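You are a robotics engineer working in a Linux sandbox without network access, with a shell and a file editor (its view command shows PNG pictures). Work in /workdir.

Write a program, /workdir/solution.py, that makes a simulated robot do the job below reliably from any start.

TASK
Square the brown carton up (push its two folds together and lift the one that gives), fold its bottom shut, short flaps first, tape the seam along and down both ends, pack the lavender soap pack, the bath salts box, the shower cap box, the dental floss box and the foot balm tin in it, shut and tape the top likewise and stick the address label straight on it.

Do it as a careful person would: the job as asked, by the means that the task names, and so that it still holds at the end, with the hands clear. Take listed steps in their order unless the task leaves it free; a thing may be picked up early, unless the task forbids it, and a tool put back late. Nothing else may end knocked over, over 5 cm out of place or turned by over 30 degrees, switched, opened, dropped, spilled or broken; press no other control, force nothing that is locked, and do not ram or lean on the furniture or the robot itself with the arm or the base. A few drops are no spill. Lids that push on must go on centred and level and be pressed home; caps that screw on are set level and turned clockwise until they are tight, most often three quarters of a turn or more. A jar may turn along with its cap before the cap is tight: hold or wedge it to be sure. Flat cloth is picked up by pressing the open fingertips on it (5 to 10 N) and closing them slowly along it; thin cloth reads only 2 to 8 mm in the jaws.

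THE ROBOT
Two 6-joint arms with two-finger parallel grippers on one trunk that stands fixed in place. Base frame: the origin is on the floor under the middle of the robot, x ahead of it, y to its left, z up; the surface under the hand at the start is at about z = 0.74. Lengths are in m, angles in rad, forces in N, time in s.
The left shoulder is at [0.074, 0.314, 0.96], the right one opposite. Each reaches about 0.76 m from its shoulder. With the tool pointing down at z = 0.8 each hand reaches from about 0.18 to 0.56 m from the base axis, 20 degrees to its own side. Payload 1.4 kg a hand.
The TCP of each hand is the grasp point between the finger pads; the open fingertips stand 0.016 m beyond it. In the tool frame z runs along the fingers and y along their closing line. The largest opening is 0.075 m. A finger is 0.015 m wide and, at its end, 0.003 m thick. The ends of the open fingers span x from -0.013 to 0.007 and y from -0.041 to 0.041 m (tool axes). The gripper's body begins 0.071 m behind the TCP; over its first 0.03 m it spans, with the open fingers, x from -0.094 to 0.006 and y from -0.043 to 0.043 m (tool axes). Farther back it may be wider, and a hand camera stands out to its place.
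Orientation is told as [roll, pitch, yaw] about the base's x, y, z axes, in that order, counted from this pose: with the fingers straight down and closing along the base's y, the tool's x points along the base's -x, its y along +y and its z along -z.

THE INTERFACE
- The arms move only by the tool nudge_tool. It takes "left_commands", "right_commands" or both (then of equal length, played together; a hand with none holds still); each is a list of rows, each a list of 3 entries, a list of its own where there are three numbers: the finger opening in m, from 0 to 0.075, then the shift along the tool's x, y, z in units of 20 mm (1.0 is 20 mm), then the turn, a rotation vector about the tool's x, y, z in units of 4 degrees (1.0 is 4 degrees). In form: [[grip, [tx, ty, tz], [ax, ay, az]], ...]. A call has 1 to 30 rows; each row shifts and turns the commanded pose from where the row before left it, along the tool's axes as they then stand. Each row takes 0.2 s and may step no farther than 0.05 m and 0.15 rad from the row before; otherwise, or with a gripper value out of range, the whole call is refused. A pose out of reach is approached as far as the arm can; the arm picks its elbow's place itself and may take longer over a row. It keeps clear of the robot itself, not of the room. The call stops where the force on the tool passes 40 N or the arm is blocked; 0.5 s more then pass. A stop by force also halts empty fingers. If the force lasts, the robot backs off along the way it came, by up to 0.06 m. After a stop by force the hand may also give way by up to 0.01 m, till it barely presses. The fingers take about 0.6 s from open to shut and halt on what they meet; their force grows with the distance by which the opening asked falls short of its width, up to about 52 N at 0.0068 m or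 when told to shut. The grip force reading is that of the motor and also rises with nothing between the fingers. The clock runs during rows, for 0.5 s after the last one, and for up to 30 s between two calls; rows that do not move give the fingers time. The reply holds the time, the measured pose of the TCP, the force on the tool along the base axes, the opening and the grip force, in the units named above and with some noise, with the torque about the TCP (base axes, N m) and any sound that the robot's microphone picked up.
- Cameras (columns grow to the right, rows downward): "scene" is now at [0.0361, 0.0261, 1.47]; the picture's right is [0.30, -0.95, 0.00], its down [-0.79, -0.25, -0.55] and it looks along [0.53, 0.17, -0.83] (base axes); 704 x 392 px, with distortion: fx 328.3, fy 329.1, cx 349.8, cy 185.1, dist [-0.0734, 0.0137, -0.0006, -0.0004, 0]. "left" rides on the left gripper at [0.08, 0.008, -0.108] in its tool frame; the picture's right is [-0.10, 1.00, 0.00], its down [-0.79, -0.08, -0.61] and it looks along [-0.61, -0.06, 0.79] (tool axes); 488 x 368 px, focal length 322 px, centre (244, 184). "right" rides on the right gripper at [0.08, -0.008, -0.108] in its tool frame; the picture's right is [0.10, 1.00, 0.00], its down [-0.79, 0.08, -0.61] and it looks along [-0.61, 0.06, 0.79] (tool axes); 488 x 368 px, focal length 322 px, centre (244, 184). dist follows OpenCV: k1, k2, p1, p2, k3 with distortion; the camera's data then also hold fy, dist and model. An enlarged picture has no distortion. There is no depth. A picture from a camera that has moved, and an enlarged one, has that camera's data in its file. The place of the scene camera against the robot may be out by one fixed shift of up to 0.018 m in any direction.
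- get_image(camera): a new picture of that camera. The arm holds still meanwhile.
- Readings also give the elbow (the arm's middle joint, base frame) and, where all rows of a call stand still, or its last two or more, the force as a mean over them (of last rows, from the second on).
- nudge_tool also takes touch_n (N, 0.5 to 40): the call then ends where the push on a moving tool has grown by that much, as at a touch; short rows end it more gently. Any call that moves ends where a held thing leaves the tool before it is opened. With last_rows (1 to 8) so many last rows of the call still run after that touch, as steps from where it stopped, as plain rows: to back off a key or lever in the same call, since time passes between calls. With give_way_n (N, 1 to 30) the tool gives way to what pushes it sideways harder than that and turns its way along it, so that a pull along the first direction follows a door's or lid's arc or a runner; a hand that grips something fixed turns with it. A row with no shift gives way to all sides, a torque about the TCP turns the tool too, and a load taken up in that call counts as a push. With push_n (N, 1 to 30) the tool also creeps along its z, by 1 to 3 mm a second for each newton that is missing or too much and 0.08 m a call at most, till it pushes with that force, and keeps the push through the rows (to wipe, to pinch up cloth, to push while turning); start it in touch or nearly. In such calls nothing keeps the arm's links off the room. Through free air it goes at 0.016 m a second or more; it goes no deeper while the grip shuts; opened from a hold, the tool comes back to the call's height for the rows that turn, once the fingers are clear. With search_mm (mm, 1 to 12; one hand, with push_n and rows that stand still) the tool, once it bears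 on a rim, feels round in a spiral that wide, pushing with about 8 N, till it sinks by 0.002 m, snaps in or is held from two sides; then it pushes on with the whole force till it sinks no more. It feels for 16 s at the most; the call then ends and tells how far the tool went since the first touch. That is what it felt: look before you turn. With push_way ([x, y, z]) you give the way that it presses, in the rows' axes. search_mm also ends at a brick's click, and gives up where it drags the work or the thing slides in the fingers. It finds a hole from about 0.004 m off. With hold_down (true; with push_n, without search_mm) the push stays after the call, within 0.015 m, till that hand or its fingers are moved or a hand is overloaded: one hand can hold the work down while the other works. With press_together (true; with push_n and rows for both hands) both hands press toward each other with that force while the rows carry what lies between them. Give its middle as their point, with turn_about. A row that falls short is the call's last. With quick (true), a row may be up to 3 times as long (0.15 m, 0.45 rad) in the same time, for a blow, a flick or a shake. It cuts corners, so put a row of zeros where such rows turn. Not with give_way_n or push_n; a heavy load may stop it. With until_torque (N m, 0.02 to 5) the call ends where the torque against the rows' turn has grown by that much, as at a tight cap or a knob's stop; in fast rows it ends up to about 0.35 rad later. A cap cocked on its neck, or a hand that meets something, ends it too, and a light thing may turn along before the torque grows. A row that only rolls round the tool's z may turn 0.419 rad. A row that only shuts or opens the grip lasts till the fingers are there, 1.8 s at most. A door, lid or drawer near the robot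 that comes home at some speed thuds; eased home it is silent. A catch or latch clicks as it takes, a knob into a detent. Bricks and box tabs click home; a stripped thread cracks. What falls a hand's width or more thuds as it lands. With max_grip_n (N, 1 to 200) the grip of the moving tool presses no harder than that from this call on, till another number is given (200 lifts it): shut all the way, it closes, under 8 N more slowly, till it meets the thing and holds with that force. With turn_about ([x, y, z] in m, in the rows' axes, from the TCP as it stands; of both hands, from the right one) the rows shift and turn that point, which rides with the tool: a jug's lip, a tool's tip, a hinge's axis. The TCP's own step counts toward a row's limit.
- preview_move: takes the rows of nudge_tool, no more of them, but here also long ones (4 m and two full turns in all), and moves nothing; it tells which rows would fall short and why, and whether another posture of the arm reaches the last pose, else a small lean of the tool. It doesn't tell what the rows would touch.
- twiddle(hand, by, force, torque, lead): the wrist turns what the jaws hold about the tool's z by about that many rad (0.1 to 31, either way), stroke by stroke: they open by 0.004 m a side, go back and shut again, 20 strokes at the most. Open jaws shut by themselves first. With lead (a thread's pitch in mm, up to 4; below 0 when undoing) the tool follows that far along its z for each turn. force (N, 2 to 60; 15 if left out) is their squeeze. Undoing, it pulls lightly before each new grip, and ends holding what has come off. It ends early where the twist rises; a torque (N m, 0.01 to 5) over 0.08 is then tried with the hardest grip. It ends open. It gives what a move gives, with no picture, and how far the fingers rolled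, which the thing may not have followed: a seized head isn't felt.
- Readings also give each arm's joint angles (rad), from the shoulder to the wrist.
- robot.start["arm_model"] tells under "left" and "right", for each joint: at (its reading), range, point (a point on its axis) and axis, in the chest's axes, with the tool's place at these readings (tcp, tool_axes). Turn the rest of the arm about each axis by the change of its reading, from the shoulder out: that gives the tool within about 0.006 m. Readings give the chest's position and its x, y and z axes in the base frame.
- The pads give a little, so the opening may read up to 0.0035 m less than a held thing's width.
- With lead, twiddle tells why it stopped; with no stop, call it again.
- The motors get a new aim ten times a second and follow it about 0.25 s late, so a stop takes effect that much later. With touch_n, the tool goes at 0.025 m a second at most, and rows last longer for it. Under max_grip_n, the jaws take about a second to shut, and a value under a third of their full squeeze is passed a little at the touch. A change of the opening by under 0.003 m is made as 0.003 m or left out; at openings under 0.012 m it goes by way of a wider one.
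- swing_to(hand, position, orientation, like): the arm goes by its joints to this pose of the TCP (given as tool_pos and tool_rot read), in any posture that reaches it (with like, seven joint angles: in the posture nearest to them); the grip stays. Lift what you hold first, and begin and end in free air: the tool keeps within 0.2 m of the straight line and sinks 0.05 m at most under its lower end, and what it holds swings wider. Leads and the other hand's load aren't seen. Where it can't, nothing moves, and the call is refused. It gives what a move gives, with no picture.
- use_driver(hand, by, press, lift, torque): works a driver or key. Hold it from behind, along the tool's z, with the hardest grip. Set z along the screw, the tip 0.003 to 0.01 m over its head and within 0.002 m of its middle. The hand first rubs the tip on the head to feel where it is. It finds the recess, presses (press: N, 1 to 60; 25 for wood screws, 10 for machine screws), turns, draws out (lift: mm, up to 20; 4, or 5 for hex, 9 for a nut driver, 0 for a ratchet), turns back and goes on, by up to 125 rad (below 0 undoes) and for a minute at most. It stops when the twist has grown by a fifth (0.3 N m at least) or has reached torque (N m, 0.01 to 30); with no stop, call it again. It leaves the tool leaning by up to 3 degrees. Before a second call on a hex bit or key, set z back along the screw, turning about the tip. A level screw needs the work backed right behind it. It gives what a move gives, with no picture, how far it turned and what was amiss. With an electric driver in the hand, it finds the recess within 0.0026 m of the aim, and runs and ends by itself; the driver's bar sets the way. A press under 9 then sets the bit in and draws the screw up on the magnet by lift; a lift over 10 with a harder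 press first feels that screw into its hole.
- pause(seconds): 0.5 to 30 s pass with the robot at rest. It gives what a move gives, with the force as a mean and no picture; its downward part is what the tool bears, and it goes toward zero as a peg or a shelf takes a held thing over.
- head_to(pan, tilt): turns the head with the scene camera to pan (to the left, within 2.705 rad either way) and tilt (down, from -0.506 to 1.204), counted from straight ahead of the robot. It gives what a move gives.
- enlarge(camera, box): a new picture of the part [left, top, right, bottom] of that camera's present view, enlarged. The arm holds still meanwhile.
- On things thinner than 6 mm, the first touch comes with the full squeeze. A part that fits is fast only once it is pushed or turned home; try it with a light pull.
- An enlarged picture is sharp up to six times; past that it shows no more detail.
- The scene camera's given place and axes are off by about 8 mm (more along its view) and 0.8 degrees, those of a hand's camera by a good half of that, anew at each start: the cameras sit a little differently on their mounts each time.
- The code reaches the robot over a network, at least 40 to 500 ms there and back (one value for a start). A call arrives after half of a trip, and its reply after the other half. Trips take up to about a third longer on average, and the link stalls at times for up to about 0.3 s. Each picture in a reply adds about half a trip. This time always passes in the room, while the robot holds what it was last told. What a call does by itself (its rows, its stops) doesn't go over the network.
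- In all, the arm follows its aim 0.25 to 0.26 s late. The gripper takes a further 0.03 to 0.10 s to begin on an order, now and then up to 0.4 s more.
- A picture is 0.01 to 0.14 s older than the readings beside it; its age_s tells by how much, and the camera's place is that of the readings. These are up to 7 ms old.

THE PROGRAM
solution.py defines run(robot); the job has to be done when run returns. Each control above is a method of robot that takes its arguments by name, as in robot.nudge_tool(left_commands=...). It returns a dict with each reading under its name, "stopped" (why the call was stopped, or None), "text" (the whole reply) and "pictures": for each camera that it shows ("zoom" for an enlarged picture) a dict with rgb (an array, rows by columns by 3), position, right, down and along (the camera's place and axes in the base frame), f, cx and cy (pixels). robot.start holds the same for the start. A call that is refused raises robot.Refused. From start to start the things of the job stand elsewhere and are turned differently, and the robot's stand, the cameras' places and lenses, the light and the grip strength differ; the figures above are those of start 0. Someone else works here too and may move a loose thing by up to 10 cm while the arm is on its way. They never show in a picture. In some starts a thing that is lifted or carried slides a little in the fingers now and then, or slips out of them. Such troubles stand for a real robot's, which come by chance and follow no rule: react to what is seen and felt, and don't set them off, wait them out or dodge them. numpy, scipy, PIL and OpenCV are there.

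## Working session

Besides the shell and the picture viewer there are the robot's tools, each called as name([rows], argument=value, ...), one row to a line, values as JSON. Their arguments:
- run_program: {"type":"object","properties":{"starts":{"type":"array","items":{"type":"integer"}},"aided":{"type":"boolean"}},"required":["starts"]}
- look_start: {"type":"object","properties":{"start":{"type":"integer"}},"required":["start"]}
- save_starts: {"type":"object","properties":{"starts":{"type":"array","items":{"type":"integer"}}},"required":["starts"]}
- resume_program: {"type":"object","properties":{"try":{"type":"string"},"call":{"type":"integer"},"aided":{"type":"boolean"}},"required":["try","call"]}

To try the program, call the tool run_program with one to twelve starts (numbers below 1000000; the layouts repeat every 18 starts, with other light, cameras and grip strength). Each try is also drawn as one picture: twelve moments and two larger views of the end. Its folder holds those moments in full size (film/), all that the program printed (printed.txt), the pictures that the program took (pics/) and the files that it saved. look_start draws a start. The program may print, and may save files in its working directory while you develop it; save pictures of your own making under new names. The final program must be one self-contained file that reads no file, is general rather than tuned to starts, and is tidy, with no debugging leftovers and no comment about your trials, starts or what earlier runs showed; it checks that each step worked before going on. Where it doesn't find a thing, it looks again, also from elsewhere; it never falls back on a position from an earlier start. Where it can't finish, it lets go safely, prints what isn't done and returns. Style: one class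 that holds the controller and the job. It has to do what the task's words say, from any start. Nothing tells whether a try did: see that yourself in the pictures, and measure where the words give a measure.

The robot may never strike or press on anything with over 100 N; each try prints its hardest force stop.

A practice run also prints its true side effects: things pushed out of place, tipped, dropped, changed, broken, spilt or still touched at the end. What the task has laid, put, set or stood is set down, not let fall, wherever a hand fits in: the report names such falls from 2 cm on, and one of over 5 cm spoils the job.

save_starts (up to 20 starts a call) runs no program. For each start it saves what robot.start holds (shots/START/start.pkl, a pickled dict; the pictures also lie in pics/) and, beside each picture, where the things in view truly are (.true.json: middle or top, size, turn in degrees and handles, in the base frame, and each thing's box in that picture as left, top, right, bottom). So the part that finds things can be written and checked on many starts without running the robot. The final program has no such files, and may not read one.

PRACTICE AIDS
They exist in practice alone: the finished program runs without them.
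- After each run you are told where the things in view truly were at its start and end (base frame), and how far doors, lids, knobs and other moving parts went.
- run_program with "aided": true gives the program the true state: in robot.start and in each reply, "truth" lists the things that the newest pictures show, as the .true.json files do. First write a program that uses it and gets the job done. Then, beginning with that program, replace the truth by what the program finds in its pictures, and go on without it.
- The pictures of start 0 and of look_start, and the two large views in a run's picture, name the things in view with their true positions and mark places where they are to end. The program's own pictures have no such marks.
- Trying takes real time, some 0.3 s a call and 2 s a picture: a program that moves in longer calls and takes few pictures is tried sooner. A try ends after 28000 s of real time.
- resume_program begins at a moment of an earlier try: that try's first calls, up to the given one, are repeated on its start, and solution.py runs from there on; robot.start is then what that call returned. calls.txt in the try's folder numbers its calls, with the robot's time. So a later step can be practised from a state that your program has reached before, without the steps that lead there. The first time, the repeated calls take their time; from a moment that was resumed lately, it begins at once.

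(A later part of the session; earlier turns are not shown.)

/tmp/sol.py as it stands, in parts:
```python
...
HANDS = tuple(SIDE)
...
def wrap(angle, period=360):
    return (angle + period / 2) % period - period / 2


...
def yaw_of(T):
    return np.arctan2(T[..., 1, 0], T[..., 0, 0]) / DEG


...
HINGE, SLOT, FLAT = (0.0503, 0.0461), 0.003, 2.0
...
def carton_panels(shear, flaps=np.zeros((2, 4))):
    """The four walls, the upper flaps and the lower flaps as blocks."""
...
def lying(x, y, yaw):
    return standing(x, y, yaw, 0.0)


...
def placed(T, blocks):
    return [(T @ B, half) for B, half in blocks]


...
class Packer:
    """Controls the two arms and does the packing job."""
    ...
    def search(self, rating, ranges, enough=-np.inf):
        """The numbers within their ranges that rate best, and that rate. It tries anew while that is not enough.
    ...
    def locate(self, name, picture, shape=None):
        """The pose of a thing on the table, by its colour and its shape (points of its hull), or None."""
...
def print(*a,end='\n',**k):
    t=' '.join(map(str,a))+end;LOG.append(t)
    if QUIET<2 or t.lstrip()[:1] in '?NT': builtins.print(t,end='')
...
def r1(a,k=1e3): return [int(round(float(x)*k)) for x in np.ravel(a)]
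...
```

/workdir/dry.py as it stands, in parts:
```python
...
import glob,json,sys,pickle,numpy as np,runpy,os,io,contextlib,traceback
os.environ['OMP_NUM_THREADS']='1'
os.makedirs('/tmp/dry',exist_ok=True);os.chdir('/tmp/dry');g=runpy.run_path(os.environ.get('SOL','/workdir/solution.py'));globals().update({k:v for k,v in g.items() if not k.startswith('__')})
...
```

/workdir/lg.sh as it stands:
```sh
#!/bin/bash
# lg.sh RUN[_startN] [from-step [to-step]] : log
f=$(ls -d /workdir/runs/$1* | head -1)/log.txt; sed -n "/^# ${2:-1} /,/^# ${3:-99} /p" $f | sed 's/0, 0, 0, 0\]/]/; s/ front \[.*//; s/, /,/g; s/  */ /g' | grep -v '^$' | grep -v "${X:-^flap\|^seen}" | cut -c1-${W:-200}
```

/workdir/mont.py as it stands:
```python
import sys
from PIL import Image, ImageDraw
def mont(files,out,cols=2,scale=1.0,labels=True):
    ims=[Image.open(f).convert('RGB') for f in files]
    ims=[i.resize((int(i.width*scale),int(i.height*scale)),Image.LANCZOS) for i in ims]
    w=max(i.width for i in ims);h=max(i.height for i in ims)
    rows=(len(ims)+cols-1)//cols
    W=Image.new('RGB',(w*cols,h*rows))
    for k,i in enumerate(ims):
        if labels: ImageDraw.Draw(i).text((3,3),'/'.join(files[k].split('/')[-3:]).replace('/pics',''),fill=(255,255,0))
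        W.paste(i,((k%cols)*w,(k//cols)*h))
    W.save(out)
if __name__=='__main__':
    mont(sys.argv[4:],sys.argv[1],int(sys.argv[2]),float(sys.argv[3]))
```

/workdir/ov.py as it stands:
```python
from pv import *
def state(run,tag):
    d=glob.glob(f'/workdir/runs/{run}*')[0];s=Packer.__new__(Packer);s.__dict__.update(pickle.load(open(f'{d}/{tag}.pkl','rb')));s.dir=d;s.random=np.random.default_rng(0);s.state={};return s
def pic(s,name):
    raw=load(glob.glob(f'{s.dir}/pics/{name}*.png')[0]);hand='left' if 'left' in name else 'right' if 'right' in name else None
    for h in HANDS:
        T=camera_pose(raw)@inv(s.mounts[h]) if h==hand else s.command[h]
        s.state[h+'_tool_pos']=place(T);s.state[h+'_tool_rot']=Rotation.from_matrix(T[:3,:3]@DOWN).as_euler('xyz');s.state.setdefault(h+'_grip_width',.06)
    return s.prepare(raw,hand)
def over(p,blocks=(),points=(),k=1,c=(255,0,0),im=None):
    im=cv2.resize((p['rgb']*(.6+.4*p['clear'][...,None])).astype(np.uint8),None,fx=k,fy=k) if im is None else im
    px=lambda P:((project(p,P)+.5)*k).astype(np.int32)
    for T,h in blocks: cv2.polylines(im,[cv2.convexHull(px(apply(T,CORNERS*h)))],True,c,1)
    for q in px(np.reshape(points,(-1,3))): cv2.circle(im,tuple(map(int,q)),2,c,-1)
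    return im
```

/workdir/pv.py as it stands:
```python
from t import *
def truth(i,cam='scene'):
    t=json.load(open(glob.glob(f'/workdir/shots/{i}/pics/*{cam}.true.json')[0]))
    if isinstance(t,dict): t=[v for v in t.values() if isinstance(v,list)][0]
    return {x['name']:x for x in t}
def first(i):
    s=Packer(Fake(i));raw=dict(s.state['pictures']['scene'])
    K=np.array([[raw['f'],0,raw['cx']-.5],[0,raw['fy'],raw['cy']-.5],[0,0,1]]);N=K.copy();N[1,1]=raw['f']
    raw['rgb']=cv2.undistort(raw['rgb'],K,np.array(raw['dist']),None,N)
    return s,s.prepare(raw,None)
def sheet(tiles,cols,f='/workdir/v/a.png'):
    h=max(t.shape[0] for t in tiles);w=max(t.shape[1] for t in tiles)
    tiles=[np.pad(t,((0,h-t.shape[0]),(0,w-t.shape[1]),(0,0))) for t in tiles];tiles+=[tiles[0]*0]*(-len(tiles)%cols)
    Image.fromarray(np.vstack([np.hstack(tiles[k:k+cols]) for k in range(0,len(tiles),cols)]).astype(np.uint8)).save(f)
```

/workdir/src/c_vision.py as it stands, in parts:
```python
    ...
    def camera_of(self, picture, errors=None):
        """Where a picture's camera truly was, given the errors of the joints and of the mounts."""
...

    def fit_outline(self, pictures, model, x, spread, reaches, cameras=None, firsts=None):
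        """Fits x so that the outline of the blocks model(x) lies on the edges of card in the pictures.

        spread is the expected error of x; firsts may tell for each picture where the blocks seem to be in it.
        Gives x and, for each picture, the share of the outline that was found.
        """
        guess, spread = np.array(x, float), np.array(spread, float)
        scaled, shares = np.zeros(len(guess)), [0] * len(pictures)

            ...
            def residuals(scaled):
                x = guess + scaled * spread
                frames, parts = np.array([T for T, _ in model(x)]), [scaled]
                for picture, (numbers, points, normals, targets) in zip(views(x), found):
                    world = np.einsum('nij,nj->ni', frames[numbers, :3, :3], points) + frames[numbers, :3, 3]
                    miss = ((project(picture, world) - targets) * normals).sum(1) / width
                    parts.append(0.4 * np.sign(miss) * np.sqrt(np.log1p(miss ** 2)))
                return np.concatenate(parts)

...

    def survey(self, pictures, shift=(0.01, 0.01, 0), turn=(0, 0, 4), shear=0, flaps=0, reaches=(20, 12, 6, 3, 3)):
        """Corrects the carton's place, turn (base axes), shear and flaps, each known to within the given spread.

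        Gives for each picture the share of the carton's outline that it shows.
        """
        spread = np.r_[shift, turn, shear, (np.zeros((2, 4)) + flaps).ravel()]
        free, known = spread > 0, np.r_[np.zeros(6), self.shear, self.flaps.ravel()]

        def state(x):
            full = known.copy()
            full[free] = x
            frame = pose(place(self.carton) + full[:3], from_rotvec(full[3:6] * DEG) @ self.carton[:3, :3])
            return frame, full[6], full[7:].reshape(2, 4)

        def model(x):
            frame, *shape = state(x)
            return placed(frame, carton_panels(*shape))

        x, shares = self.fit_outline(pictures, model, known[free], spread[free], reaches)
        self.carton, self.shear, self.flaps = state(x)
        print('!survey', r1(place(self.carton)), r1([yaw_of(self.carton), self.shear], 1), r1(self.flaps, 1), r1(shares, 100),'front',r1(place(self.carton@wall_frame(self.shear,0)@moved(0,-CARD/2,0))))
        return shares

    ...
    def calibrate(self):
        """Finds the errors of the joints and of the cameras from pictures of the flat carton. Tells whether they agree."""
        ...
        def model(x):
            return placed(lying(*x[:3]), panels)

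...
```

run_program(starts=[0,5], aided=true)

```text
start 0: the program ran to its end; ended at 1088 s after 538 calls; force stops 0; side effects: none; picture: runs/097_start0/film.png
truly, at the start (base frame, m): lavender soap pack middle [0.359, 0.228, 0.754], turned 113.0 degrees; brown carton inside top [0.49, 0.038, 0.818], turned -108.0 degrees; bath salts box middle [0.518, 0.205, 0.759], turned 156.0 degrees; shower cap box middle [0.473, 0.339, 0.751], turned -20.0 degrees; dental floss box middle [0.552, 0.435, 0.75], turned 173.0 degrees; foot balm tin middle [0.433, 0.469, 0.752], turned 113.0 degrees; brown carton back bottom flap middle [0.401, -0.091, 0.751], turned to 0.0 degrees (shut 90.0, open 0.0); brown carton front bottom flap middle [0.447, 0.051, 0.742], turned to 0.0 degrees (shut 90.0, open 0.0); brown carton back wall middle [0.486, -0.119, 0.751], turned to 178.0 degrees (shut 90.0, open 0.0); brown carton left bottom flap middle [0.462, 0.084, 0.748], turned to 0.0 degrees (shut 90.0, open 0.0); brown carton left wall middle [0.543, 0.057, 0.748], turned to 2.0 degrees (shut 90.0, open 0.0); brown carton back top flap middle [0.57, -0.146, 0.751], turned to 0.0 degrees (shut 90.0, open 0.0); wall lamp plug middle [0.598, 0.612, 1.122], turned -90.0 degrees; brown carton front top flap middle [0.616, -0.004, 0.742], turned to 0.0 degrees (shut 90.0, open 0.0); blue tape gun middle [0.476, -0.358, 0.769], turned 10.0 degrees; brown carton left top flap middle [0.624, 0.031, 0.748], turned to 0.0 degrees (shut 90.0, open 0.0)
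truly, at the end (base frame, m): brown carton middle [0.368, -0.011, 0.792], turned 44.0 degrees; brown carton inside top [0.422, -0.065, 0.748], turned 44.0 degrees; bath salts box middle [0.361, -0.077, 0.766], turned 46.0 degrees; shower cap box middle [0.402, -0.134, 0.758], turned -136.0 degrees; dental floss box middle [0.51, -0.037, 0.757], turned -141.0 degrees; foot balm tin middle [0.402, 0.353, 0.765], turned 35.0 degrees; address label middle [0.709, -0.209, 0.815], turned -85.0 degrees; brown carton left top flap middle [0.344, -0.142, 0.877], turned to -1.2 degrees (shut 90.0, open 0.0); blue tape gun middle [0.499, -0.475, 0.769], turned -118.0 degrees; brown carton left wall middle [0.344, -0.142, 0.792], turned to 87.4 degrees (shut 90.0, open 0.0); brown carton back top flap middle [0.481, -0.116, 0.881], turned to -1.4 degrees (shut 90.0, open 0.0); brown carton front top flap middle [0.368, -0.01, 0.881], turned to -0.9 degrees (shut 90.0, open 0.0); wall lamp plug middle [0.598, 0.612, 1.122], turned -90.0 degrees; brown carton left bottom flap middle [0.37, -0.114, 0.746], turned to 89.8 degrees (shut 90.0, open 0.0); brown carton back wall middle [0.48, -0.116, 0.792], turned to 92.6 degrees (shut 90.0, open 0.0); brown carton right top flap middle [0.501, 0.013, 0.877], turned to 5.3 degrees (shut 90.0, open 0.0)
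truly, parts that move: brown carton back bottom flap turns from 90 (shut) to 0 (open) degrees: 0 at the start, -75.4 to 90.3 on the way, 90.1 at the end; brown carton front bottom flap turns from 90 (shut) to 0 (open) degrees: 0 at the start, -9 to 90.3 on the way, 90.1 at the end; brown carton back wall turns from 90 (shut) to 0 (open) degrees: 178 at the start, 45 to 178 on the way, 92.6 at the end; brown carton left bottom flap turns from 90 (shut) to 0 (open) degrees: 0 at the start, -0.2 to 148.1 on the way, 89.8 at the end; brown carton left wall turns from 90 (shut) to 0 (open) degrees: 2 at the start, 2 to 135 on the way, 87.4 at the end; brown carton back top flap turns from 90 (shut) to 0 (open) degrees: 0 at the start, -4 to 1.5 on the way, -1.4 at the end; brown carton front top flap turns from 90 (shut) to 0 (open) degrees: 0 at the start, -1.5 to 1.7 on the way, -0.9 at the end; brown carton left top flap turns from 90 (shut) to 0 (open) degrees: 0 at the start, -1.2 to 4.1 on the way, -1.2 at the end
? step 7 the flap is not between the fingers turn_over:1800 check_flap:1630
? step 11 the dental floss box is not between the fingers pack:2106 shift:2081 take:1835 check_grip:1848
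? step 12 the arm was stopped: stopped in row 6 (left hand): the held thing left the tool; the commanded pose is now the measured one pack:2108 take:1839 move:725 follow:718
? step 12 the foot balm tin is not between the fingers pack:2108 take:1835 check_grip:1848
?still foot balm tin False 0.06406883825171422
? step 12 the foot balm tin has been moved pack:2108 take:1830

start 5: the program ran to its end; ended at 655 s after 314 calls; force stops 1, the hardest at 40 N; side effects: pc carton front top is still touched; pc carton right top is still touched; picture: runs/097_start5/film.png
truly, at the start (base frame, m): lavender soap pack middle [0.336, 0.112, 0.754], turned -93.0 degrees; brown carton inside top [0.309, -0.075, 0.818], turned -93.0 degrees; bath salts box middle [0.435, 0.38, 0.759], turned 28.0 degrees; shower cap box middle [0.503, 0.182, 0.751], turned -86.0 degrees; dental floss box middle [0.486, 0.281, 0.75], turned 60.0 degrees; foot balm tin middle [0.368, 0.215, 0.752], turned -22.0 degrees; brown carton front bottom flap middle [0.265, -0.073, 0.742], turned to 0.0 degrees (shut 90.0, open 0.0); brown carton back wall middle [0.345, -0.228, 0.751], turned to 178.0 degrees (shut 90.0, open 0.0); brown carton left wall middle [0.355, -0.043, 0.748], turned to 2.0 degrees (shut 90.0, open 0.0); brown carton left bottom flap middle [0.27, -0.038, 0.748], turned to 0.0 degrees (shut 90.0, open 0.0); brown carton back bottom flap middle [0.257, -0.223, 0.751], turned to 0.0 degrees (shut 90.0, open 0.0); brown carton front top flap middle [0.442, -0.083, 0.742], turned to 0.0 degrees (shut 90.0, open 0.0); brown carton left top flap middle [0.44, -0.047, 0.748], turned to 0.0 degrees (shut 90.0, open 0.0); brown carton back top flap middle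 [0.434, -0.232, 0.751], turned to 0.0 degrees (shut 90.0, open 0.0); wall lamp plug middle [0.548, 0.512, 1.122], turned -90.0 degrees; blue tape gun middle [0.504, -0.464, 0.769], turned -10.0 degrees
truly, at the end (base frame, m): brown carton middle [0.225, -0.411, 0.895], turned 125.0 degrees; lavender soap pack middle [0.336, 0.112, 0.754], turned -93.0 degrees; bath salts box middle [0.435, 0.38, 0.759], turned 28.0 degrees; shower cap box middle [0.503, 0.182, 0.751], turned -86.0 degrees; dental floss box middle [0.486, 0.281, 0.75], turned 60.0 degrees; foot balm tin middle [0.368, 0.215, 0.752], turned -22.0 degrees; address label middle [0.694, -0.202, 0.815], turned -69.0 degrees; brown carton front top flap middle [0.301, -0.436, 0.932], turned to -5.0 degrees (shut 90.0, open 0.0); brown carton right top flap middle [0.298, -0.321, 1.002], turned to 8.9 degrees (shut 90.0, open 0.0); brown carton right wall middle [0.222, -0.297, 0.974], turned to 88.1 degrees (shut 90.0, open 0.0); brown carton right bottom flap middle [0.192, -0.299, 0.921], turned to 89.8 degrees (shut 90.0, open 0.0); brown carton front bottom flap middle [0.195, -0.364, 0.864], turned to 90.1 degrees (shut 90.0, open 0.0); brown carton back top flap middle [0.361, -0.296, 0.892], turned to -1.4 degrees (shut 90.0, open 0.0); brown carton back bottom flap middle [0.224, -0.294, 0.847], turned to 90.0 degrees (shut 90.0, open 0.0); brown carton back wall middle [0.283, -0.274, 0.857], turned to 91.9 degrees (shut 90.0, open 0.0); brown carton left top flap middle [0.36, -0.408, 0.814], turned to 1.3 degrees (shut 90.0, open 0.0)
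truly, parts that move: brown carton front bottom flap turns from 90 (shut) to 0 (open) degrees: 0 at the start, -12.4 to 90.3 on the way, 90.1 at the end; brown carton back wall turns from 90 (shut) to 0 (open) degrees: 178 at the start, 45 to 178 on the way, 91.9 at the end; brown carton left wall turns from 90 (shut) to 0 (open) degrees: 2 at the start, 2 to 135 on the way, 88.1 at the end; brown carton left bottom flap turns from 90 (shut) to 0 (open) degrees: 0 at the start, -2 to 147.6 on the way, 90 at the end; brown carton back bottom flap turns from 90 (shut) to 0 (open) degrees: 0 at the start, -86.4 to 90.3 on the way, 90 at the end; brown carton front top flap turns from 90 (shut) to 0 (open) degrees: 0 at the start, -13.1 to 1.9 on the way, -5 at the end; brown carton left top flap turns from 90 (shut) to 0 (open) degrees: 0 at the start, -0.4 to 2.2 on the way, 1.3 at the end; brown carton back top flap turns from 90 (shut) to 0 (open) degrees: 0 at the start, -3 to 1.4 on the way, -1.4 at the end
? step 2 the arm was stopped: stopped in row 3 (right hand): the force on the tool passed its limit at 40 N (the readings are from after the stop); the command square_up:1435 raise_flap:1310 move:725 follow:718
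? step 7 the flap is not between the fingers turn_over:1815 take_flap:1622 check_flap:1630
?look again 0.02663989775121106
?look again 0.060545178862465084
?look again 0.06251373721150216
? step 7 there is no room to turn the carton over turn_over:1791 demand:801
?look again 0.06251373721150216
?look again 0.08071828297153956
?look again 0.06471479063572677
? step 7 there is no room to turn the carton over turn_over:1791 demand:801
```

```bash
cd /workdir; W=200 X='^seen\|^\[ ' ./lg.sh 097_start0 3 13 | cut -c1-190
```

```text
# 3 folding the short flaps of the bottom t=183 cpu=10
!here [62.88 27.666 52. 32. ] [-336]
!there [ 0.444 0.018 96.415 57.089 23.872 53.013 21.475] [11]
!drag 1 [8] left 2 [ 0. -1. 52.] [444,18,96] [0]
flap l[-2,99,85]F[-1,0,-1]w2.8 r[122,463,133]F[0,0,-1]w39.7 BBF=-33.3 C[461,97,866]y171t90 
MOVED brown carton [-2,-2,0,0,4] grip:721 leave_flap:1633 drag:1691
MOVED brown carton [-9,1,0,-3,1] travel:872 park:1210 look_over:1215
!survey [423,28,866] [94,86] [0,0,-35,0,] [98]
!here [54.596 24.017 63.19 22.269] [12]
MOVED brown carton [-1,5,0,4,0] sweep:1500 fold_short_flaps:1509
[26,27] l[92,3,91]F[4,0,1]w61.7 r[-90,1,92]F[-4,0,2]w61.7 BBF=-35 C[508,36,866]y98t90 LBF=24.7 LW=85.4 RBF=25.1 RW=85.4 
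[53,52] l[73,3,76]F[4,1,3]w61.7 r[-72,1,77]F[-5,1,4]w61.7 BBF=-35 C[508,36,866]y98t90 LBF=53 LW=85.4 RBF=54.1 RW=85.4 
MOVED brown carton [2,4,0,0,0] sweep:1500 fold_short_flaps:1509
[90,91] l[58,2,47]F[0,0,2]w61.7 r[-52,6,47]F[1,0,2]w61.7 BBF=-35.3 C[510,40,866]y98t90 LBF=93.7 RBF=93.5 
[118,117] l[55,3,19]F[-1,1,3]w61.7 r[-55,1,21]F[1,0,3]w61.7 BBF=-35.3 C[510,40,866]y98t90 LBF=118.7 RBF=119.3 
[148,146] l[75,2,-4]F[-2,0,2]w61.7 r[-75,1,-3]F[2,0,2]w61.7 C[510,40,866]y98t90 LBF=148.1 RBF=146.7 
held l[75,2,-4]F[-2,0,2]w61.7 r[-75,1,-3]F[2,0,2]w61.7 C[510,40,866]y98t90 LBF=148.1 RBF=146.7 
!survey [424,31,866] [97,88] [0,93,-35,93,] [97]
# 4 folding the front flap of the bottom t=255 cpu=19
!here [ -0.083 0.284 -55.299 79.438] [5]
flap l[408,124,133]F[0,0,-2]w61.7 r[-87,-77,94]F[0,-1,0]w2.5 BBF=-35.3 C[507,40,867]y97t90 
MOVED brown carton [-6,-1,0,0,0] crease:1559
flap l[408,124,133]F[0,0,-2]w61.7 r[-87,-29,54]F[0,0,7]w2.5 BBF=-35.3 C[504,39,866]y98t90 FBF=78.8 
!survey [419,28,866] [97,88] [44,93,-36,93,] [96]
# 5 folding the back flap of the bottom t=285 cpu=20
!here [ -0.078 0.858 -70. 70. ] [-5]
!there [ 0.442 0.018 114.958 -0.085 -0.8 70. 79.848] [5]
!drag 1 [8] left 0 [0. 1. 0.] [442,18,115] [0]
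flap l[-2,-43,85]F[0,-1,0]w2.5 r[-425,223,136]F[0,0,2]w23.6 BBF=-35.3 C[505,37,867]y97t90 FBF=44.4 
!survey [444,18,866] [114,87] [43,93,-35,93,] [98]
!here [-0.085 -0.564 66.987 80.02 ] [5]
flap l[88,106,89]F[-2,-1,-1]w2.8 r[-319,358,136]F[0,0,2]w23.6 BBF=-36.6 C[521,47,867]y114t90 FBF=43.3 
flap l[89,33,55]F[0,1,5]w2.8 r[-319,358,136]F[0,0,2]w23.6 BBF=80.5 C[522,49,866]y115t90 FBF=43.3 
!survey [443,18,866] [115,87] [43,93,44,93,] [100]
# 6 taping the bottom t=342 cpu=27
!here [85.817 89.784 0.035 75.474 36.95 34.848 -0.062 17.1 -0.082 8.784 47.171 96.587] [-31]
!there [ 0.485 -0.094 145.273 89.095 86.163 0.045 81.838 30.588 29.33 -0.063 28.601 -0.042 -58.185 50.42 104.81 ] [13]
!drag 1 [5] left 0 [ 0.08 1. 65. ] [485,-94,145] [0]
flap l[77,-44,85]F[2,1,1]w2.5 r[-317,359,137]F[0,0,2]w23.6 BBF=45 C[523,49,866]y115t90 FBF=43.5 
!survey [484,-97,866] [145,87] [42,93,44,93,] [96]
!here [ 92.124 79.028 0.047 78.707 25.014 37.034 -0.07 29.135 -0.042 -58.427 53.406 104.639] [13]
found gun r [493,-480,-119] [-10,-7,-1] 32
!survey [485,-96,866] [145,87] [42,93,45,93,] [96]
!survey [484,-93,866] [145,87] [90,93,90,93,] [104]
shut l[78,3,49]F[2,0,17]w34.7 r[-208,277,-48]F[-1,0,-2]w22.0 C[540,-29,866]y145t90 
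!survey [483,-95,866] [145,87] [90,93,90,93,] [95]
!taped [25,26,24,25,26,25,26,25,25,25,25,25,25,26,26,25,24,26,25,25,25]
# 7 turning the carton over t=511 cpu=42
!end [6] right 2 1 [ 0.03 49.06 0.39 -0.22 -49.54 -0.06 -0.43 -27.06 0.45 0.01 -47.69]
!cmdgap [232,159,4] travel 872
~ [-1,-3,0,1,-3,2]!hold [ -0.05 -0.02 -13.04 14.81 105.38] [14]
!cmdgap [111,293,4] travel 872
!cmdgap [95,321,4] press_on 1736
!cmdgap [68,317,4] press_on 1737
MOVED brown carton [5,10,-2,7,-1] turn_over:1797
flap l[-46,17,-53]F[1,0,-11]w39.7 r[-94,77,93]F[-2,1,0]w0.0 C[545,-20,866]y153t90 
? step 7 the flap is not between the fingers turn_over:1800 check_flap:1630
MOVED brown carton [-3,8,0,4,0] grip:721 release:1851 let_go:2239
MOVED brown carton [12,3,-1,-2,0] grip:721 release:1851 let_go:2239
~ [-9,1,2,-1,-5,-4]!survey [507,-80,866] [-27,93] [1,0,0,0,90,90,90,90] [95]
!end [6] right 2 1 [ 0.03 49.06 0.46 -0.03 -32.74 -0. 0.43 -14.28 0.45 0.02 120. ]
!hold [ -0.05 -0.02 -30.72 16.66 120.39] [14]
flap l[-52,19,-52]F[0,0,-12]w39.4 r[-95,79,103]F[-1,-1,2]w2.5 C[554,-9,866]y154t90 RTF=21.6 
flap l[-143,-51,498]F[0,0,0]w39.7 r[-90,77,91]F[-1,0,-1]w2.5 C[542,-14,856]y139t91 RTF=18.6 
!survey [465,-53,857] [-40,93] [-1,1,-1,-2,90,90,90,90] [105]
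!upright [13] 2 [ -0.06 -0.54 -31.89 0.42 -0.07 -72.24]
MOVED brown carton [6,-10,1,-3,0] take_flap:1620 turn_over:1815
flap l[53,78,100]F[-1,0,0]w2.8 r[-95,75,97]F[-1,0,-2]w2.5 C[548,-25,857]y136t91 LTF=4.1 RTF=17.9 
MOVED brown carton [4,0,-1,7,1] grip:721 leave_flap:1633 turn_over:1816
!cmdgap [94,10,66] leave_flap 1634
MOVED brown carton [0,4,1,4,0] leave_flap:1634 turn_over:1816
left l[53,75,101]F[0,-1,0]w2.5 r[-146,71,56]F[-1,0,-1]w23.6 C[552,-20,857]y147t92 LTF=3.2 RTF=7.6 
flap l[52,78,109]F[-2,1,4]w2.5 r[-385,-122,179]F[0,0,0]w23.6 C[488,-115,797]y-134t90 RTF=7.6 
MOVED brown carton [-1,0,-5,0,0] grip:721 leave_flap:1633 turn_over:1820
!survey [421,-66,792] [45,93] [0,2,-2,4,90,90,90,90] [100]
# 8 packing the lavender soap pack t=636 cpu=65
!here [0.792] [10]
found lavender s [351,225,-68] [-8,-3,-1] 15
!pack lavender soap pack [67.41 0.54 34.93 1.36 18. 0.01 0. -0.04 -1.41 -0.43] [10]
found lavender l [350,230,-69] [-9,2,-2] 24
down l[60,34,21]F[0,0,0]w49.9 r[372,126,252]F[0,0,-1]w23.6 C[487,-115,792]y-134t90 
!in None 451 [41,35,28] ([43,41,13],47.0,0)
# 9 packing the bath salts box t=667 cpu=66
!here [0.784] [10]
found bath s [509,201,-25] [-9,-4,-1] 14
!pack bath salts box [-11.98 0.6 41.48 -0.31 17.79 -5.28 -0. -0.04 -4.85 0.41] [11]
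found bath l [507,205,-26] [-11,0,-2] 25
down l[-62,29,32]F[0,0,1]w44.3 r[373,126,252]F[0,0,-1]w23.6 C[487,-115,792]y-134t90 
!in None 553 [-53,29,38] ([-63,37,18],-135.0,0)
# 10 packing the shower cap box t=697 cpu=67
!here [0.124] [-79]
!there [ 0.421 -0.066 -134.606 0.588] [8]
!drag 1 [8,8] right 0 [ 0. -1. 13.] [409,-62,314] [421,-66,-135] [0]
flap l[225,465,208]F[0,0,0]w55.5 r[3,-76,100]F[0,0,0]w2.5 C[487,-115,792]y-134t90 RTF=6.8 
!survey [409,-60,792] [-45,92] [-1,2,0,4,90,90,90,90] [100]
!here [0.368] [-34]
!there [ 0.413 -0.062 -133.878 0.907] [9]
!drag 1 [8] right 0 [ 0. 1. 13.] [413,-62,-134] [0]
flap l[-454,225,208]F[0,0,0]w55.5 r[2,-77,100]F[0,0,0]w2.5 C[365,-115,792]y135t90 RTF=6.8 
!survey [407,-65,792] [-134,93] [-2,2,0,4,90,90,90,90] [87]
!here [0.618] [10]
found shower s [465,336,-20] [-8,-3,0] 12
!pack shower cap box [-47.06 -0.6 18.57 -0.55 13.98 -8.85 -0.02 -0.03 -0.59 -0.89] [3]
!shift shower cap box [-89,0,0] [ 0.4 0.27 37.06] [21]
found shower l [467,339,-20] [-6,0,0] 17
found shower s [400,262,-143] [-8,-3,0] 14
!pack shower cap box [122.63 -0.58 18.37 -0.76 14.14 -9.2 -0.02 -0.03 -1.09 -0.59] [3]
found shower l [399,263,-143] [-9,-2,0] 24
MOVED brown carton [10,-1,-1,-2,0] pack:2113
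MOVED lavender soap pack [11,-2,-1,-2,0] pack:2113
MOVED bath salts box [8,0,-1,-2,0] pack:2113
down l[51,38,15]F[-1,1,-2]w44.0 r[366,129,252]F[0,0,-1]w23.6 C[368,-13,792]y45t90 
!in None 489 [51,36,22] ([54,45,10],-136.0,0)
# 11 packing the dental floss box t=802 cpu=78
!here [0.851] [10]
found dental s [545,431,-7] [-7,-4,0] 18
!pack dental floss box [-38.31 -0.21 42. -4.71 18. -2.1 0.02 -0.02 5. 0.41] [-3]
!shift dental floss box [25,14,41] [ 0.43 0.27 15.67] [16]
found dental l [541,433,-6] [-11,-2,1] 28
MOVED dental floss box [5,96,0,-6,0] take:1832 shift:2081 pack:2106
? step 11 the dental floss box is not between the fingers pack:2106 shift:2081 take:1835 check_grip:1848
!survey [415,-67,792] [-136,93] [-2,-2,0,6,90,90,90,90] [100]
!in None 0 False ([-518,-330,2],167.0,0)
!in left 0 False ([-518,-330,2],167.0,0)
!in left 0 False ([-518,-330,2],167.0,0)
!in left 0 False ([-518,-330,2],167.0,0)
found dental s [551,527,-12] [-6,-4,1] 24
!here [0.538] [10]
found dental s [551,527,-13] [-6,-4,0] 19
!pack dental floss box [-26.57 -0.57 42. -5.3 18. -8.47 -0. -0.04 1.59 0.3 ] [-11]
!shift dental floss box [13,0,49] [ 0.43 0.21 17.3 ] [20]
found dental l [546,531,-15] [-11,0,-2] 33
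found dental s [435,211,-164] [-8,-3,-1] 21
!pack dental floss box [136.84 0.29 38.83 -3.92 18. -0.1 0.01 -0.04 3.92 0.5 ] [4]
found dental l [431,212,-164] [-12,-2,-1] 29
down l[-72,39,17]F[0,0,1]w44.0 r[365,136,253]F[0,0,0]w45.6 C[368,-11,792]y44t90 RTF=5.3 
MOVED bath salts box [-2,4,0,2,0] grip:721 release:1851 pack:2116
!in None 321 [-78,40,20] ([-89,45,9],-141.0,0)
# 12 packing the foot balm tin t=899 cpu=85
!here [0.588] [10]
found foot s [426,466,-15] [-7,-3,52] 17
!pack foot balm tin [113.47 0.36 0.91 0.18 15.63 0.06 0.01 -0.03 2.1 0.58] [7]
found foot l [427,468,-15] [-6,-1,52] 22
? step 12 the arm was stopped: stopped in row 6 (left hand): the held thing left the tool; the commanded pose is now the measured one pack:2108 take:1839 move:725 follow:718
!survey [415,-66,792] [-136,93] [-2,-2,0,6,90,90,90,90] [100]
!in None 20 [55,4,25] ([-386,-369,17],94.0,84)
!in left 0 False ([-386,-369,17],94.0,84)
!in left 0 False ([-386,-369,17],94.0,84)
!in left 1 [104,18,25] ([-386,-369,17],94.0,84)
found foot l [439,463,-158] [4,-5,-72] 28
!here [0.76] [10]
found foot l [440,474,-15] [5,6,71] 50
!pack foot balm tin [144.24 -0.31 0.39 -0.14 15.75 0.57 0.01 -0.05 0.47 0.21] [7]
found foot l [425,470,-15] [-10,2,71] 53
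MOVED foot balm tin [-18,-86,0,155,0] grip:721 take:1833 pack:2108
? step 12 the foot balm tin is not between the fingers pack:2108 take:1835 check_grip:1848
!survey [415,-66,792] [-136,93] [-2,-2,0,6,90,90,90,90] [100]
!in None 37 [50,4,25] ([-282,-310,17],35.0,84)
!in left 0 False ([-282,-310,17],35.0,84)
!in left 0 False ([-282,-310,17],35.0,84)
!in left 0 False ([-282,-310,17],35.0,84)
found foot l [408,337,-169] [6,-16,-24] 46
!here [0.525] [10]
found foot r [397,373,150] [-5,20,-65] 40
!pack foot balm tin [-65.79 0.55 0.98 -0.01 15.73 -0.53 0. -0.03 -1.07 0.59] [7]
?still foot balm tin False 0.06406883825171422
found foot l [403,348,-143] [1,-5,2] 53
? step 12 the foot balm tin has been moved pack:2108 take:1830
```

```bash
cd /workdir && W=200 X='^\[ ' ./lg.sh 097_start5 2 3 | head -24; W=200 X='^\[ ' ./lg.sh 097_start5 6 9
```

```text
# 2 squaring the carton up t=92 cpu=6
found carton s [332,-165,-95] [-17,-12,-2] 8
!survey [333,-163,746] [-95,2] [0,0,0,0,] [100]
!slide [ 0.45 -0.14 6.41 -0. -0. -0.15 0.01 -152.13 0. 112.35 0.12 -0.01 -163.34 0. -170.5 ] [10]
found carton s [431,-144,-91] [-15,-15,-1] 9
!survey [431,-142,746] [-92,2] [0,0,0,0,] [100]
!pinch [-10] [1,30,50,108]
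? step 2 the arm was stopped: stopped in row 3 (right hand): the force on the tool passed its limit at 40 N (the readings are from after the stop); the command square_up:1435 raise_flap:1310 move:725 
~ [4,1,-2,2,3,3]found carton s [431,-144,-92] [-15,-15,-2] 9
!survey [431,-142,746] [-92,2] [0,0,0,0,] [100]
!pinch [-10] [1,30,50,108]
MOVED brown carton [0,0,-4,0,-2] travel:872 raise_flap:1308 square_up:1435
roll l[-554,252,203]F[0,0,0]w22.0 r[66,27,82]F[0,15,0]w71.0 BBF=-45.5 C[447,-55,746]y-92t2 
!survey [430,-144,746] [-94,2] [0,0,-22,0,] [99]
up l[-549,252,219]F[0,0,0]w22.0 r[64,59,85]F[0,0,0]w75.0 BBF=-20.4 C[447,-55,742]y-92t0 
!plan [-20,75,373,-100,398,-145] [1,1] [-1,35,25,-147,58,88,-67,-19,19,7] [24]
flap l[-549,252,219]F[0,0,0]w22.0 r[96,51,68]F[0,2,0]w2.8 BBF=-47.8 C[461,-55,752]y-91t4 
bent l[-549,252,219]F[0,0,0]w22.0 r[96,49,53]F[1,9,-1]w2.8 BBF=-86.4 C[448,-54,746]y-90t2 
!survey [377,-103,845] [-146,2] [0,0,-48,0,] [77,76]
tilt l[23,-8,166]F[0,0,0]w45.0 r[96,40,89]F[0,0,-1]w2.6 BBF=-52.1 C[452,-47,849]y-146t56 RW=3.2 
!grip right [-21,5,23] [-1,-4]
flap l[0,-6,98]F[0,0,-1]w2.8 r[96,40,90]F[1,0,-1]w2.6 BBF=-51.6 C[452,-48,850]y-146t56 
141 l[140,-66,89]F[-2,-3,-2]w2.8 r[-34,61,107]F[4,3,2]w2.6 BBF=-38.1 C[404,-55,874]y132t75 FBF=-4.1 LW=135 RW=135 
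97 l[83,-97,101]F[2,-1,0]w2.6 r[15,85,113]F[-1,1,4]w2.6 BBF=-27.3 C[462,-69,868]y137t86 FBF=-12.4 LW=94 RW=94 
# 6 taping the bottom t=383 cpu=31
!here [ 86.514 86.861 0.044 89.848 22. 22.533 -0.075 38.977 -0.082 0.241 43.23 168.094] [-42]
!there [ 0.44 -0.213 140.158 91.963 68.463 0.015 85.701 36.913 35.684 -0.07 47.382 -0.056 -54.74 54.886 101.779] [11]
!drag 1 [8] left 2 [-0.08 -1. 65. ] [440,-213,140] [0]
MOVED brown carton [-9,2,1,1,0] grip:721 take_flap:1621 drag:1687
flap l[83,47,86]F[-1,0,0]w2.8 r[-284,197,137]F[0,0,2]w23.5 BBF=41.7 C[505,-98,867]y98t90 FBF=43.5 
!survey [431,-217,866] [140,88] [43,93,41,93,] [92]
seen l[546,-376,135]F[0,0,1]w23.8 r[10,273,137]F[0,0,3]w23.5 BBF=42 C[498,-142,866]y142t90 FBF=43.5 
!here [ 90.883 83.987 0.049 79.57 36.853 37.553 -0.061 42.465 -0.038 -54.526 50.344 100.156] [13]
found gun r [405,-607,-131] [-34,-13,-2] 27
!survey [431,-214,866] [140,88] [42,93,42,93,] [91]
!survey [433,-214,866] [140,88] [90,93,90,93,] [97]
shut l[81,-3,45]F[3,0,18]w34.2 r[-210,285,-47]F[-1,1,-2]w21.8 
!survey [437,-218,866] [143,88] [90,93,90,93,] [94]
seen l[536,-395,134]F[0,0,0]w39.6 r[26,275,134]F[0,0,0]w59.8 C[501,-142,866]y145t90 
!taped [26,25,26,25,26,26,26,25,26,26,26,25,25,25,26,25,26,26,27,27,25]
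# 7 turning the carton over t=546 cpu=46
!end [6] right 0 -1 [ 0.03 49.06 0.33 -0.23 -67.31 -0.05 -0.8 -53.96 0.42 -0.07 -40.04]
!hold [ 0. 0.03 -46.76 45. 114.73] [5]
flap l[1,-32,-59]F[-1,0,-12]w38.9 r[-94,-76,102]F[-1,0,1]w2.6 C[501,-142,866]y145t90 RTF=24.3 
MOVED brown carton [6,-4,1,2,0] ease_off:1742 turn_over:1801
flap l[-146,241,611]F[0,0,0]w39.6 r[-87,-77,93]F[1,0,0]w2.5 C[423,-257,855]y96t91 RTF=22.5 
!survey [329,-251,854] [-65,90] [0,0,2,0,90,90,90,90] [98]
!upright [13] 2 [ -0.08 -0.16 -46.33 0.41 -0.1 -40.18]
MOVED brown carton [15,-2,-2,19,0] take_flap:1620 turn_over:1815
MOVED brown carton [6,-3,1,11,1] grip:721 take_flap:1621 turn_over:1815
flap l[81,80,102]F[0,0,0]w0.0 r[-89,-82,109]F[1,-1,0]w2.6 C[444,-262,856]y126t92 FTF=-13 RTF=11 
? step 7 the flap is not between the fingers turn_over:1815 take_flap:1622 check_flap:1630
MOVED brown carton [-11,1,-1,-10,-1] let_go:2242
MOVED brown carton [-10,2,0,7,1] grip:721 release:1851 let_go:2239
MOVED brown carton [-3,-16,21,83,7] let_go:2242
MOVED brown carton [-195,-141,16,-79,5] travel:872 park:1210 let_go:2243
!survey [331,-243,854] [-66,90] [0,0,2,0,90,90,90,90] [2]
seen l[-171,245,616]F[-1,0,0]w22.0 r[-141,30,-196]F[1,0,0]w24.5 C[224,-415,892]y127t104 FTF=-4.6 RTF=7.2 
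?look again 0.02663989775121106
?look again 0.060545178862465084
?look again 0.06251373721150216
!end [-31] right 0 -1 [ 0.03 58. 0.47 0.15 16.03 -0.05 0.34 -23.43 0.34 -0.11 -97.74]
? step 7 there is no room to turn the carton over turn_over:1791 demand:801
MOVED brown carton [1,5,3,-1,2] grip:721 release:1851 let_go:2239
!survey [329,-251,854] [-65,90] [0,0,2,0,90,90,90,90] [0]
seen l[-172,236,629]F[-1,0,0]w44.0 r[-143,34,-189]F[0,0,-1]w46.6 C[226,-411,895]y126t106 FTF=-5 RTF=9 
?look again 0.06251373721150216
?look again 0.08071828297153956
?look again 0.06471479063572677
!end [-31] right 0 -1 [ 0.02 57.42 0.46 0.15 17.29 -0.03 0.7 -47.51 0.36 -0.1 -74.05]
? step 7 there is no room to turn the carton over turn_over:1791 demand:801
```

```bash
cd /workdir && ls runs/097_start5/pics | grep png | tail -18 | tr '\n' ' '; echo; ls runs/097_start0/pics | grep png | sed -n '40,110p' | tr '\n' ' '; ls runs/097_start0/film
```

```text
214_zoom.png 226_zoom.png 229_right.png 234_left.png 237_zoom.png 238_left.png 318_zoom.png 319_zoom.png 335_zoom.png 339_zoom.png 349_zoom.png 350_zoom.png 351_zoom.png 352_zoom.png 355_zoom.png 356_zoom.png 357_zoom.png 358_zoom.png 
189_zoom.png 201_zoom.png 204_right.png 209_left.png 212_zoom.png 213_left.png 296_zoom.png 297_zoom.png 308_zoom.png 318_zoom.png 333_zoom.png 339_zoom.png 349_zoom.png 351_zoom.png 353_left.png 364_zoom.png 366_zoom.png 368_left.png 379_zoom.png 390_zoom.png 401_zoom.png 402_zoom.png 404_left.png 415_zoom.png 417_left.png 428_zoom.png 430_zoom.png 432_left.png 435_zoom.png 442_zoom.png 443_zoom.png 445_left.png 447_left.png 450_left.png 451_zoom.png 454_zoom.png 455_zoom.png 457_left.png 469_zoom.png 471_left.png 481_zoom.png 483_zoom.png 485_left.png 490_zoom.png 495_zoom.png 496_zoom.png 498_left.png 500_left.png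 503_left.png 504_zoom.png 507_zoom.png 508_zoom.png 509_zoom.png 510_zoom.png 512_left.png 516_left.png 517_zoom.png 520_zoom.png 521_zoom.png 522_zoom.png 523_zoom.png 525_left.png 528_left.png 531_zoom.png 537_zoom.png 538_zoom.png 540_left.png 542_left.png 546_left.png 547_zoom.png 550_zoom.png 00_0s.png
01_32s.png
02_76s.png
03_103s.png
04_167s.png
05_253s.png
06_359s.png
07_494s.png
08_695s.png
09_816s.png
10_958s.png
11_1088s.png
```

```bash
cd /workdir && python3 mont.py v/a.png 4 0.75 runs/097_start0/pics/{308,333,339}_zoom.png runs/097_start5/pics/{335,339}_zoom.png runs/097_start0/pics/{485_left,490_zoom,516_left}.png
```

```text
(no output)
```

View /workdir/v/a.png

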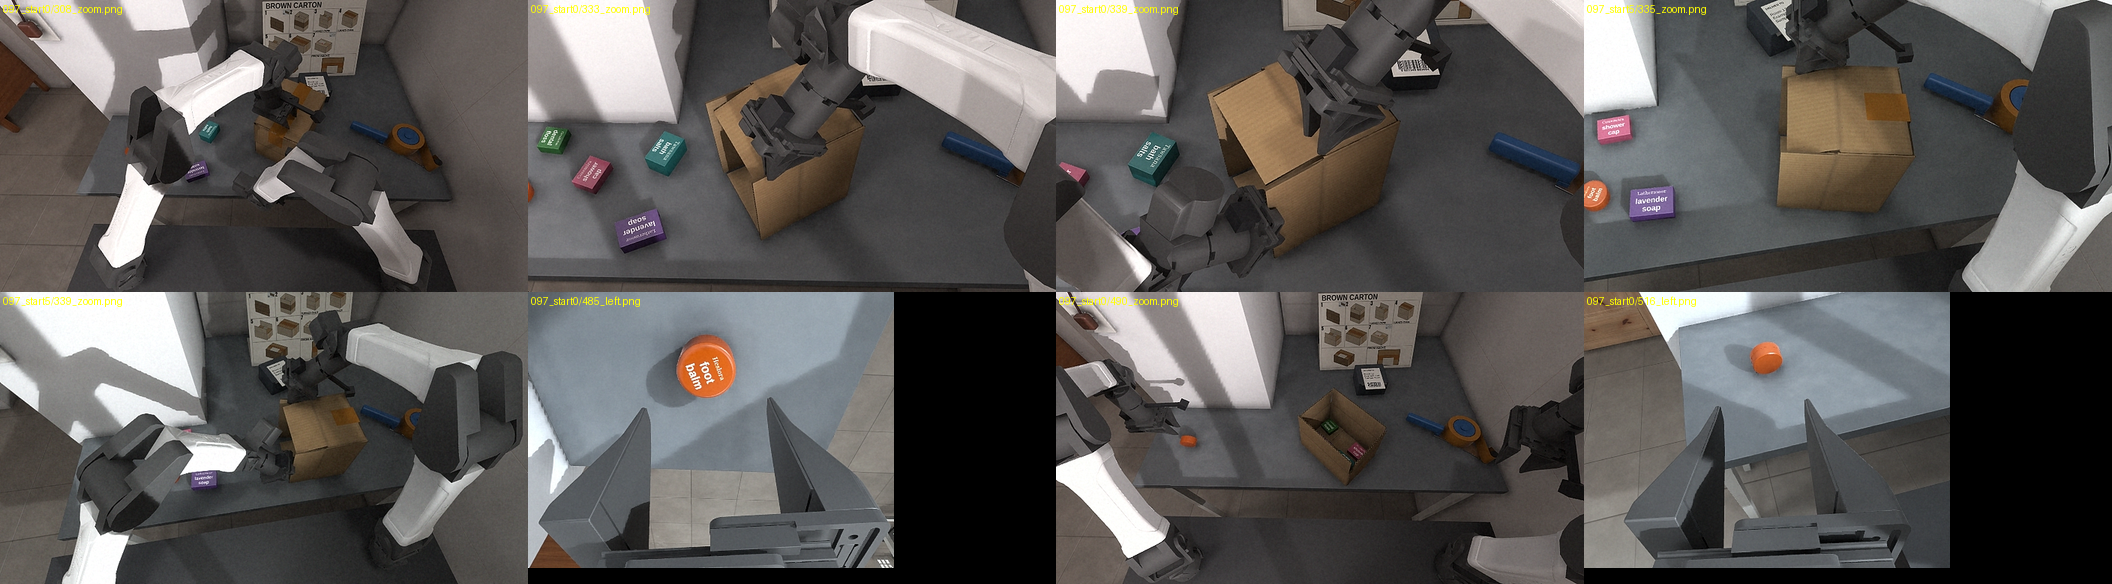

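```bash
cd /workdir && cat t.py | head -30; sed -n '283,300p' runs/097_start5/calls.txt | cut -c1-200; cat runs/097_start5/pics/339_zoom.json | head -c 700; W=400 X=zzz ./lg.sh 097_start5 0 1 | head; grep '!cal' runs/097_start*/log.txt
```

```text
import glob
exec(''.join(open(f).read() for f in sorted(glob.glob('/workdir/src/[a-x]_*.py'))))
from PIL import Image
def load(f):
    p=json.load(open(f.replace('.png','.json')))
    p={k:(np.array(v) if isinstance(v,list) else v) for k,v in p.items()}
    p['rgb']=np.array(Image.open(f).convert('RGB'));return p
class Fake:
    def __init__(s,i): s.start=pickle.load(open(f'/workdir/shots/{i}/start.pkl','rb'))
def lastfile(n,run='*'): return sorted(glob.glob(f'/workdir/runs/{run}*/**/{n}',recursive=True))[-1]
283 565.7 s nudge_tool
284 568.3 s nudge_tool
285 569.9 s nudge_tool
286 570.7 s nudge_tool
287 573.3 s nudge_tool
288 578.4 s nudge_tool
289 579.1 s swing_to
290 583.6 s nudge_tool
291 584.6 s nudge_tool
292 584.7 s enlarge
293 592.6 s nudge_tool
294 594.2 s nudge_tool
295 595.4 s nudge_tool
296 595.4 s enlarge
297 597.1 s nudge_tool
298 598.7 s nudge_tool
299 603.8 s nudge_tool
300 604.6 s swing_to
{"position": [0.038, -0.0138, 1.4689], "right": [-0.1621, -0.9868, 0.0], "down": [-0.83, 0.1364, -0.5409], "along": [0.5337, -0.0877, -0.8411], "f": 321.8, "cx": 348.9, "cy": 183.5, "age_s": 0.046}# 0 finding the things t=0 cpu=0
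!room [553,111] [-2,62]
found carton s [345,-152,-93] [-4,1,0] 7
~ [0,-2,4,-2,-1,-1]!cal [100,101,101,99,101,101,102,57,106,92,100,97,79,100] [333,-163] -95.3 [-4,-1,-3,-5,4,-29,30,14,0,-1,-6,-55,-3,-2,-9,-1,-2,7,-28,3,26,58,-15,-16,1,1,1,1,-2,-5]
!room [550,85] [-2,63]
found gun s [476,-478,-13] [-28,-14,-3] 7
found label s [675,-225,18] [-19,-23,-3] 7
found lavender s [330,102,-95] [-6,-10,-2] 13
found bath s [439,367,-155] [4,-13,-3] 17
found shower s [500,166,-89] [-3,-16,-3] 16
runs/097_start0/log.txt:!cal [99, 102, 101, 100, 101, 98, 100, 96, 91, 98, 99, 92, 98, 98] [500, -51] -108.3 [0, -3, -9, 1, -1, -11, 6, 6, 5, 21, -4, -22, 3, 0, -6, -2, 1, 2, 1, 14, -2, 34, 19, -22, -4, 2, 0, -5, 5, 3]
runs/097_start5/log.txt:~ [0, -2, 4, -2, -1, -1]!cal [100, 101, 101, 99, 101, 101, 102, 57, 106, 92, 100, 97, 79, 100] [333, -163] -95.3 [-4, -1, -3, -5, 4, -29, 30, 14, 0, -1, -6, -55, -3, -2, -9, -1, -2, 7, -28, 3, 26, 58, -15, -16, 1, 1, 1, 1, -2, -5]
```

```bash
cd /workdir && cat > cal5.py <<'EOF'
import os;os.environ['OMP_NUM_THREADS']='1'
from ov import *
import re,sys
G=Packer.calibrate.__globals__;G['QUIET']=2
src=open('src/c_vision.py').read()
def make(w):
    t=src[src.index('    def fit_outline'):src.index('    def survey')].replace('0.4 * np.sign','%g * np.sign'%w)
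    d={};exec('class A:\n'+t,G,d);return d['A'].fit_outline
def errors(x): return {'scene': x[3:9], 'left': x[9:21], 'right': x[21:33]}
def run(r):
    s=state(r,'s1');log=open(s.dir+'/log.txt').read()
    m=re.search(r'found carton s \[(.*?)\] \[(.*?)\]',log);f,e=(np.array(eval(g),float) for g in m.groups());true=np.r_[(f[:2]-e[:2])/1e3,f[2]-e[2]]
    names=sorted(os.path.basename(f)[:-4] for f in glob.glob(s.dir+'/pics/*.png') if not os.path.basename(f).startswith('000'))
    hs=[i for i,n in enumerate(names) if n[4:] in('left','right')][:12];names=names[hs[0]-1:hs[-1]+2]
    old=s.errors;s.errors={k:v*0 for k,v in old.items()};s.lead={h:np.zeros(6) for h in HANDS};P=[];prev=None
    for n in names:
        p=pic(s,n)
        if p['hand']:
            if prev is not None and prev['hand']==p['hand']: p['joints'][0]-=.003*np.sign(p['joints'][0]-prev['joints'][0])
        P.append(p);prev=p
    panels=carton_panels(FLAT);model=lambda x:placed(lying(*x[:3]),panels)
    start=np.r_[f[:2]/1e3,f[2],np.zeros(30)]
    F=[s.locate('carton',p) for p in P];P=[p for p,T in zip(P,F) if T is not None];F=[model([*T[:2,3],start[2]+wrap(yaw_of(T)-start[2],180)]) for T in F if T is not None]
    arm=[0.015]*3+[0.025]*3+[0.004]*3+[0.008]*3;out={}
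    for tag,w,st,sp in [('true',.1,np.r_[true,np.zeros(30)],[.0005,.0005,.3])]+[(w,w,start,[.03,.03,3]) for w in(.4,.15,.06,.03)]:
        x,sh=make(w)(s,P,model,st,sp+[.01]*3+[.012]*3+arm*2,(16,14,8,4,3),lambda p,x:s.camera_of(p,errors(x)),F);out[tag]=x
        builtins.print(r,tag,'share',round(np.mean(sh),2),r1(x[:2]-true[:2]),round(x[2]-true[2],1),r1(x[3:9]),r1(x[9:15]),r1(x[21:27]),flush=True)
    pickle.dump((out,P[0]['given']),open(f'/tmp/cal_{r}.pkl','wb'))
for r in sys.argv[1:]: run(r)
EOF
ls -d runs/0[89]*/s1.pkl; time python3 cal5.py 097_start5
```

```text
runs/085_start0/s1.pkl
runs/086_start0/s1.pkl
runs/091_start0/s1.pkl
runs/092_start0/s1.pkl
runs/092_start5/s1.pkl
runs/096_start0/s1.pkl
runs/096_start5/s1.pkl
runs/097_start0/s1.pkl
runs/097_start5/s1.pkl
097_start5 true share 0.68 [0, 0] -0.0 [3, -3, -3, -5, 0, 6] [-3, 3, 4, 1, -1, -39] [8, 10, 15, 30, 5, -11]
097_start5 0.4 share 0.93 [-16, -10] -2.3 [-4, -2, -3, -5, 4, -29] [30, 17, -2, -1, -5, -53] [-30, 3, 24, 60, -16, -18]
097_start5 0.15 share 0.79 [-3, -5] -0.5 [2, -5, -4, -6, 2, 0] [5, 8, 4, -5, -5, -46] [4, 14, 17, 32, 3, -11]
097_start5 0.06 share 0.37 [0, 0] -0.2 [3, -3, -3, -3, -1, 2] [1, 3, 2, 2, 1, -10] [1, 3, 5, 13, -3, 0]
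097_start5 0.03 share 0.3 [-1, 3] -0.3 [1, -1, -1, -1, -1, 0] [1, 1, 1, 2, -1, -2] [0, 0, 0, 0, -3, 0]
real	0m21.459s
user	0m20.279s
sys	0m0.363s
```

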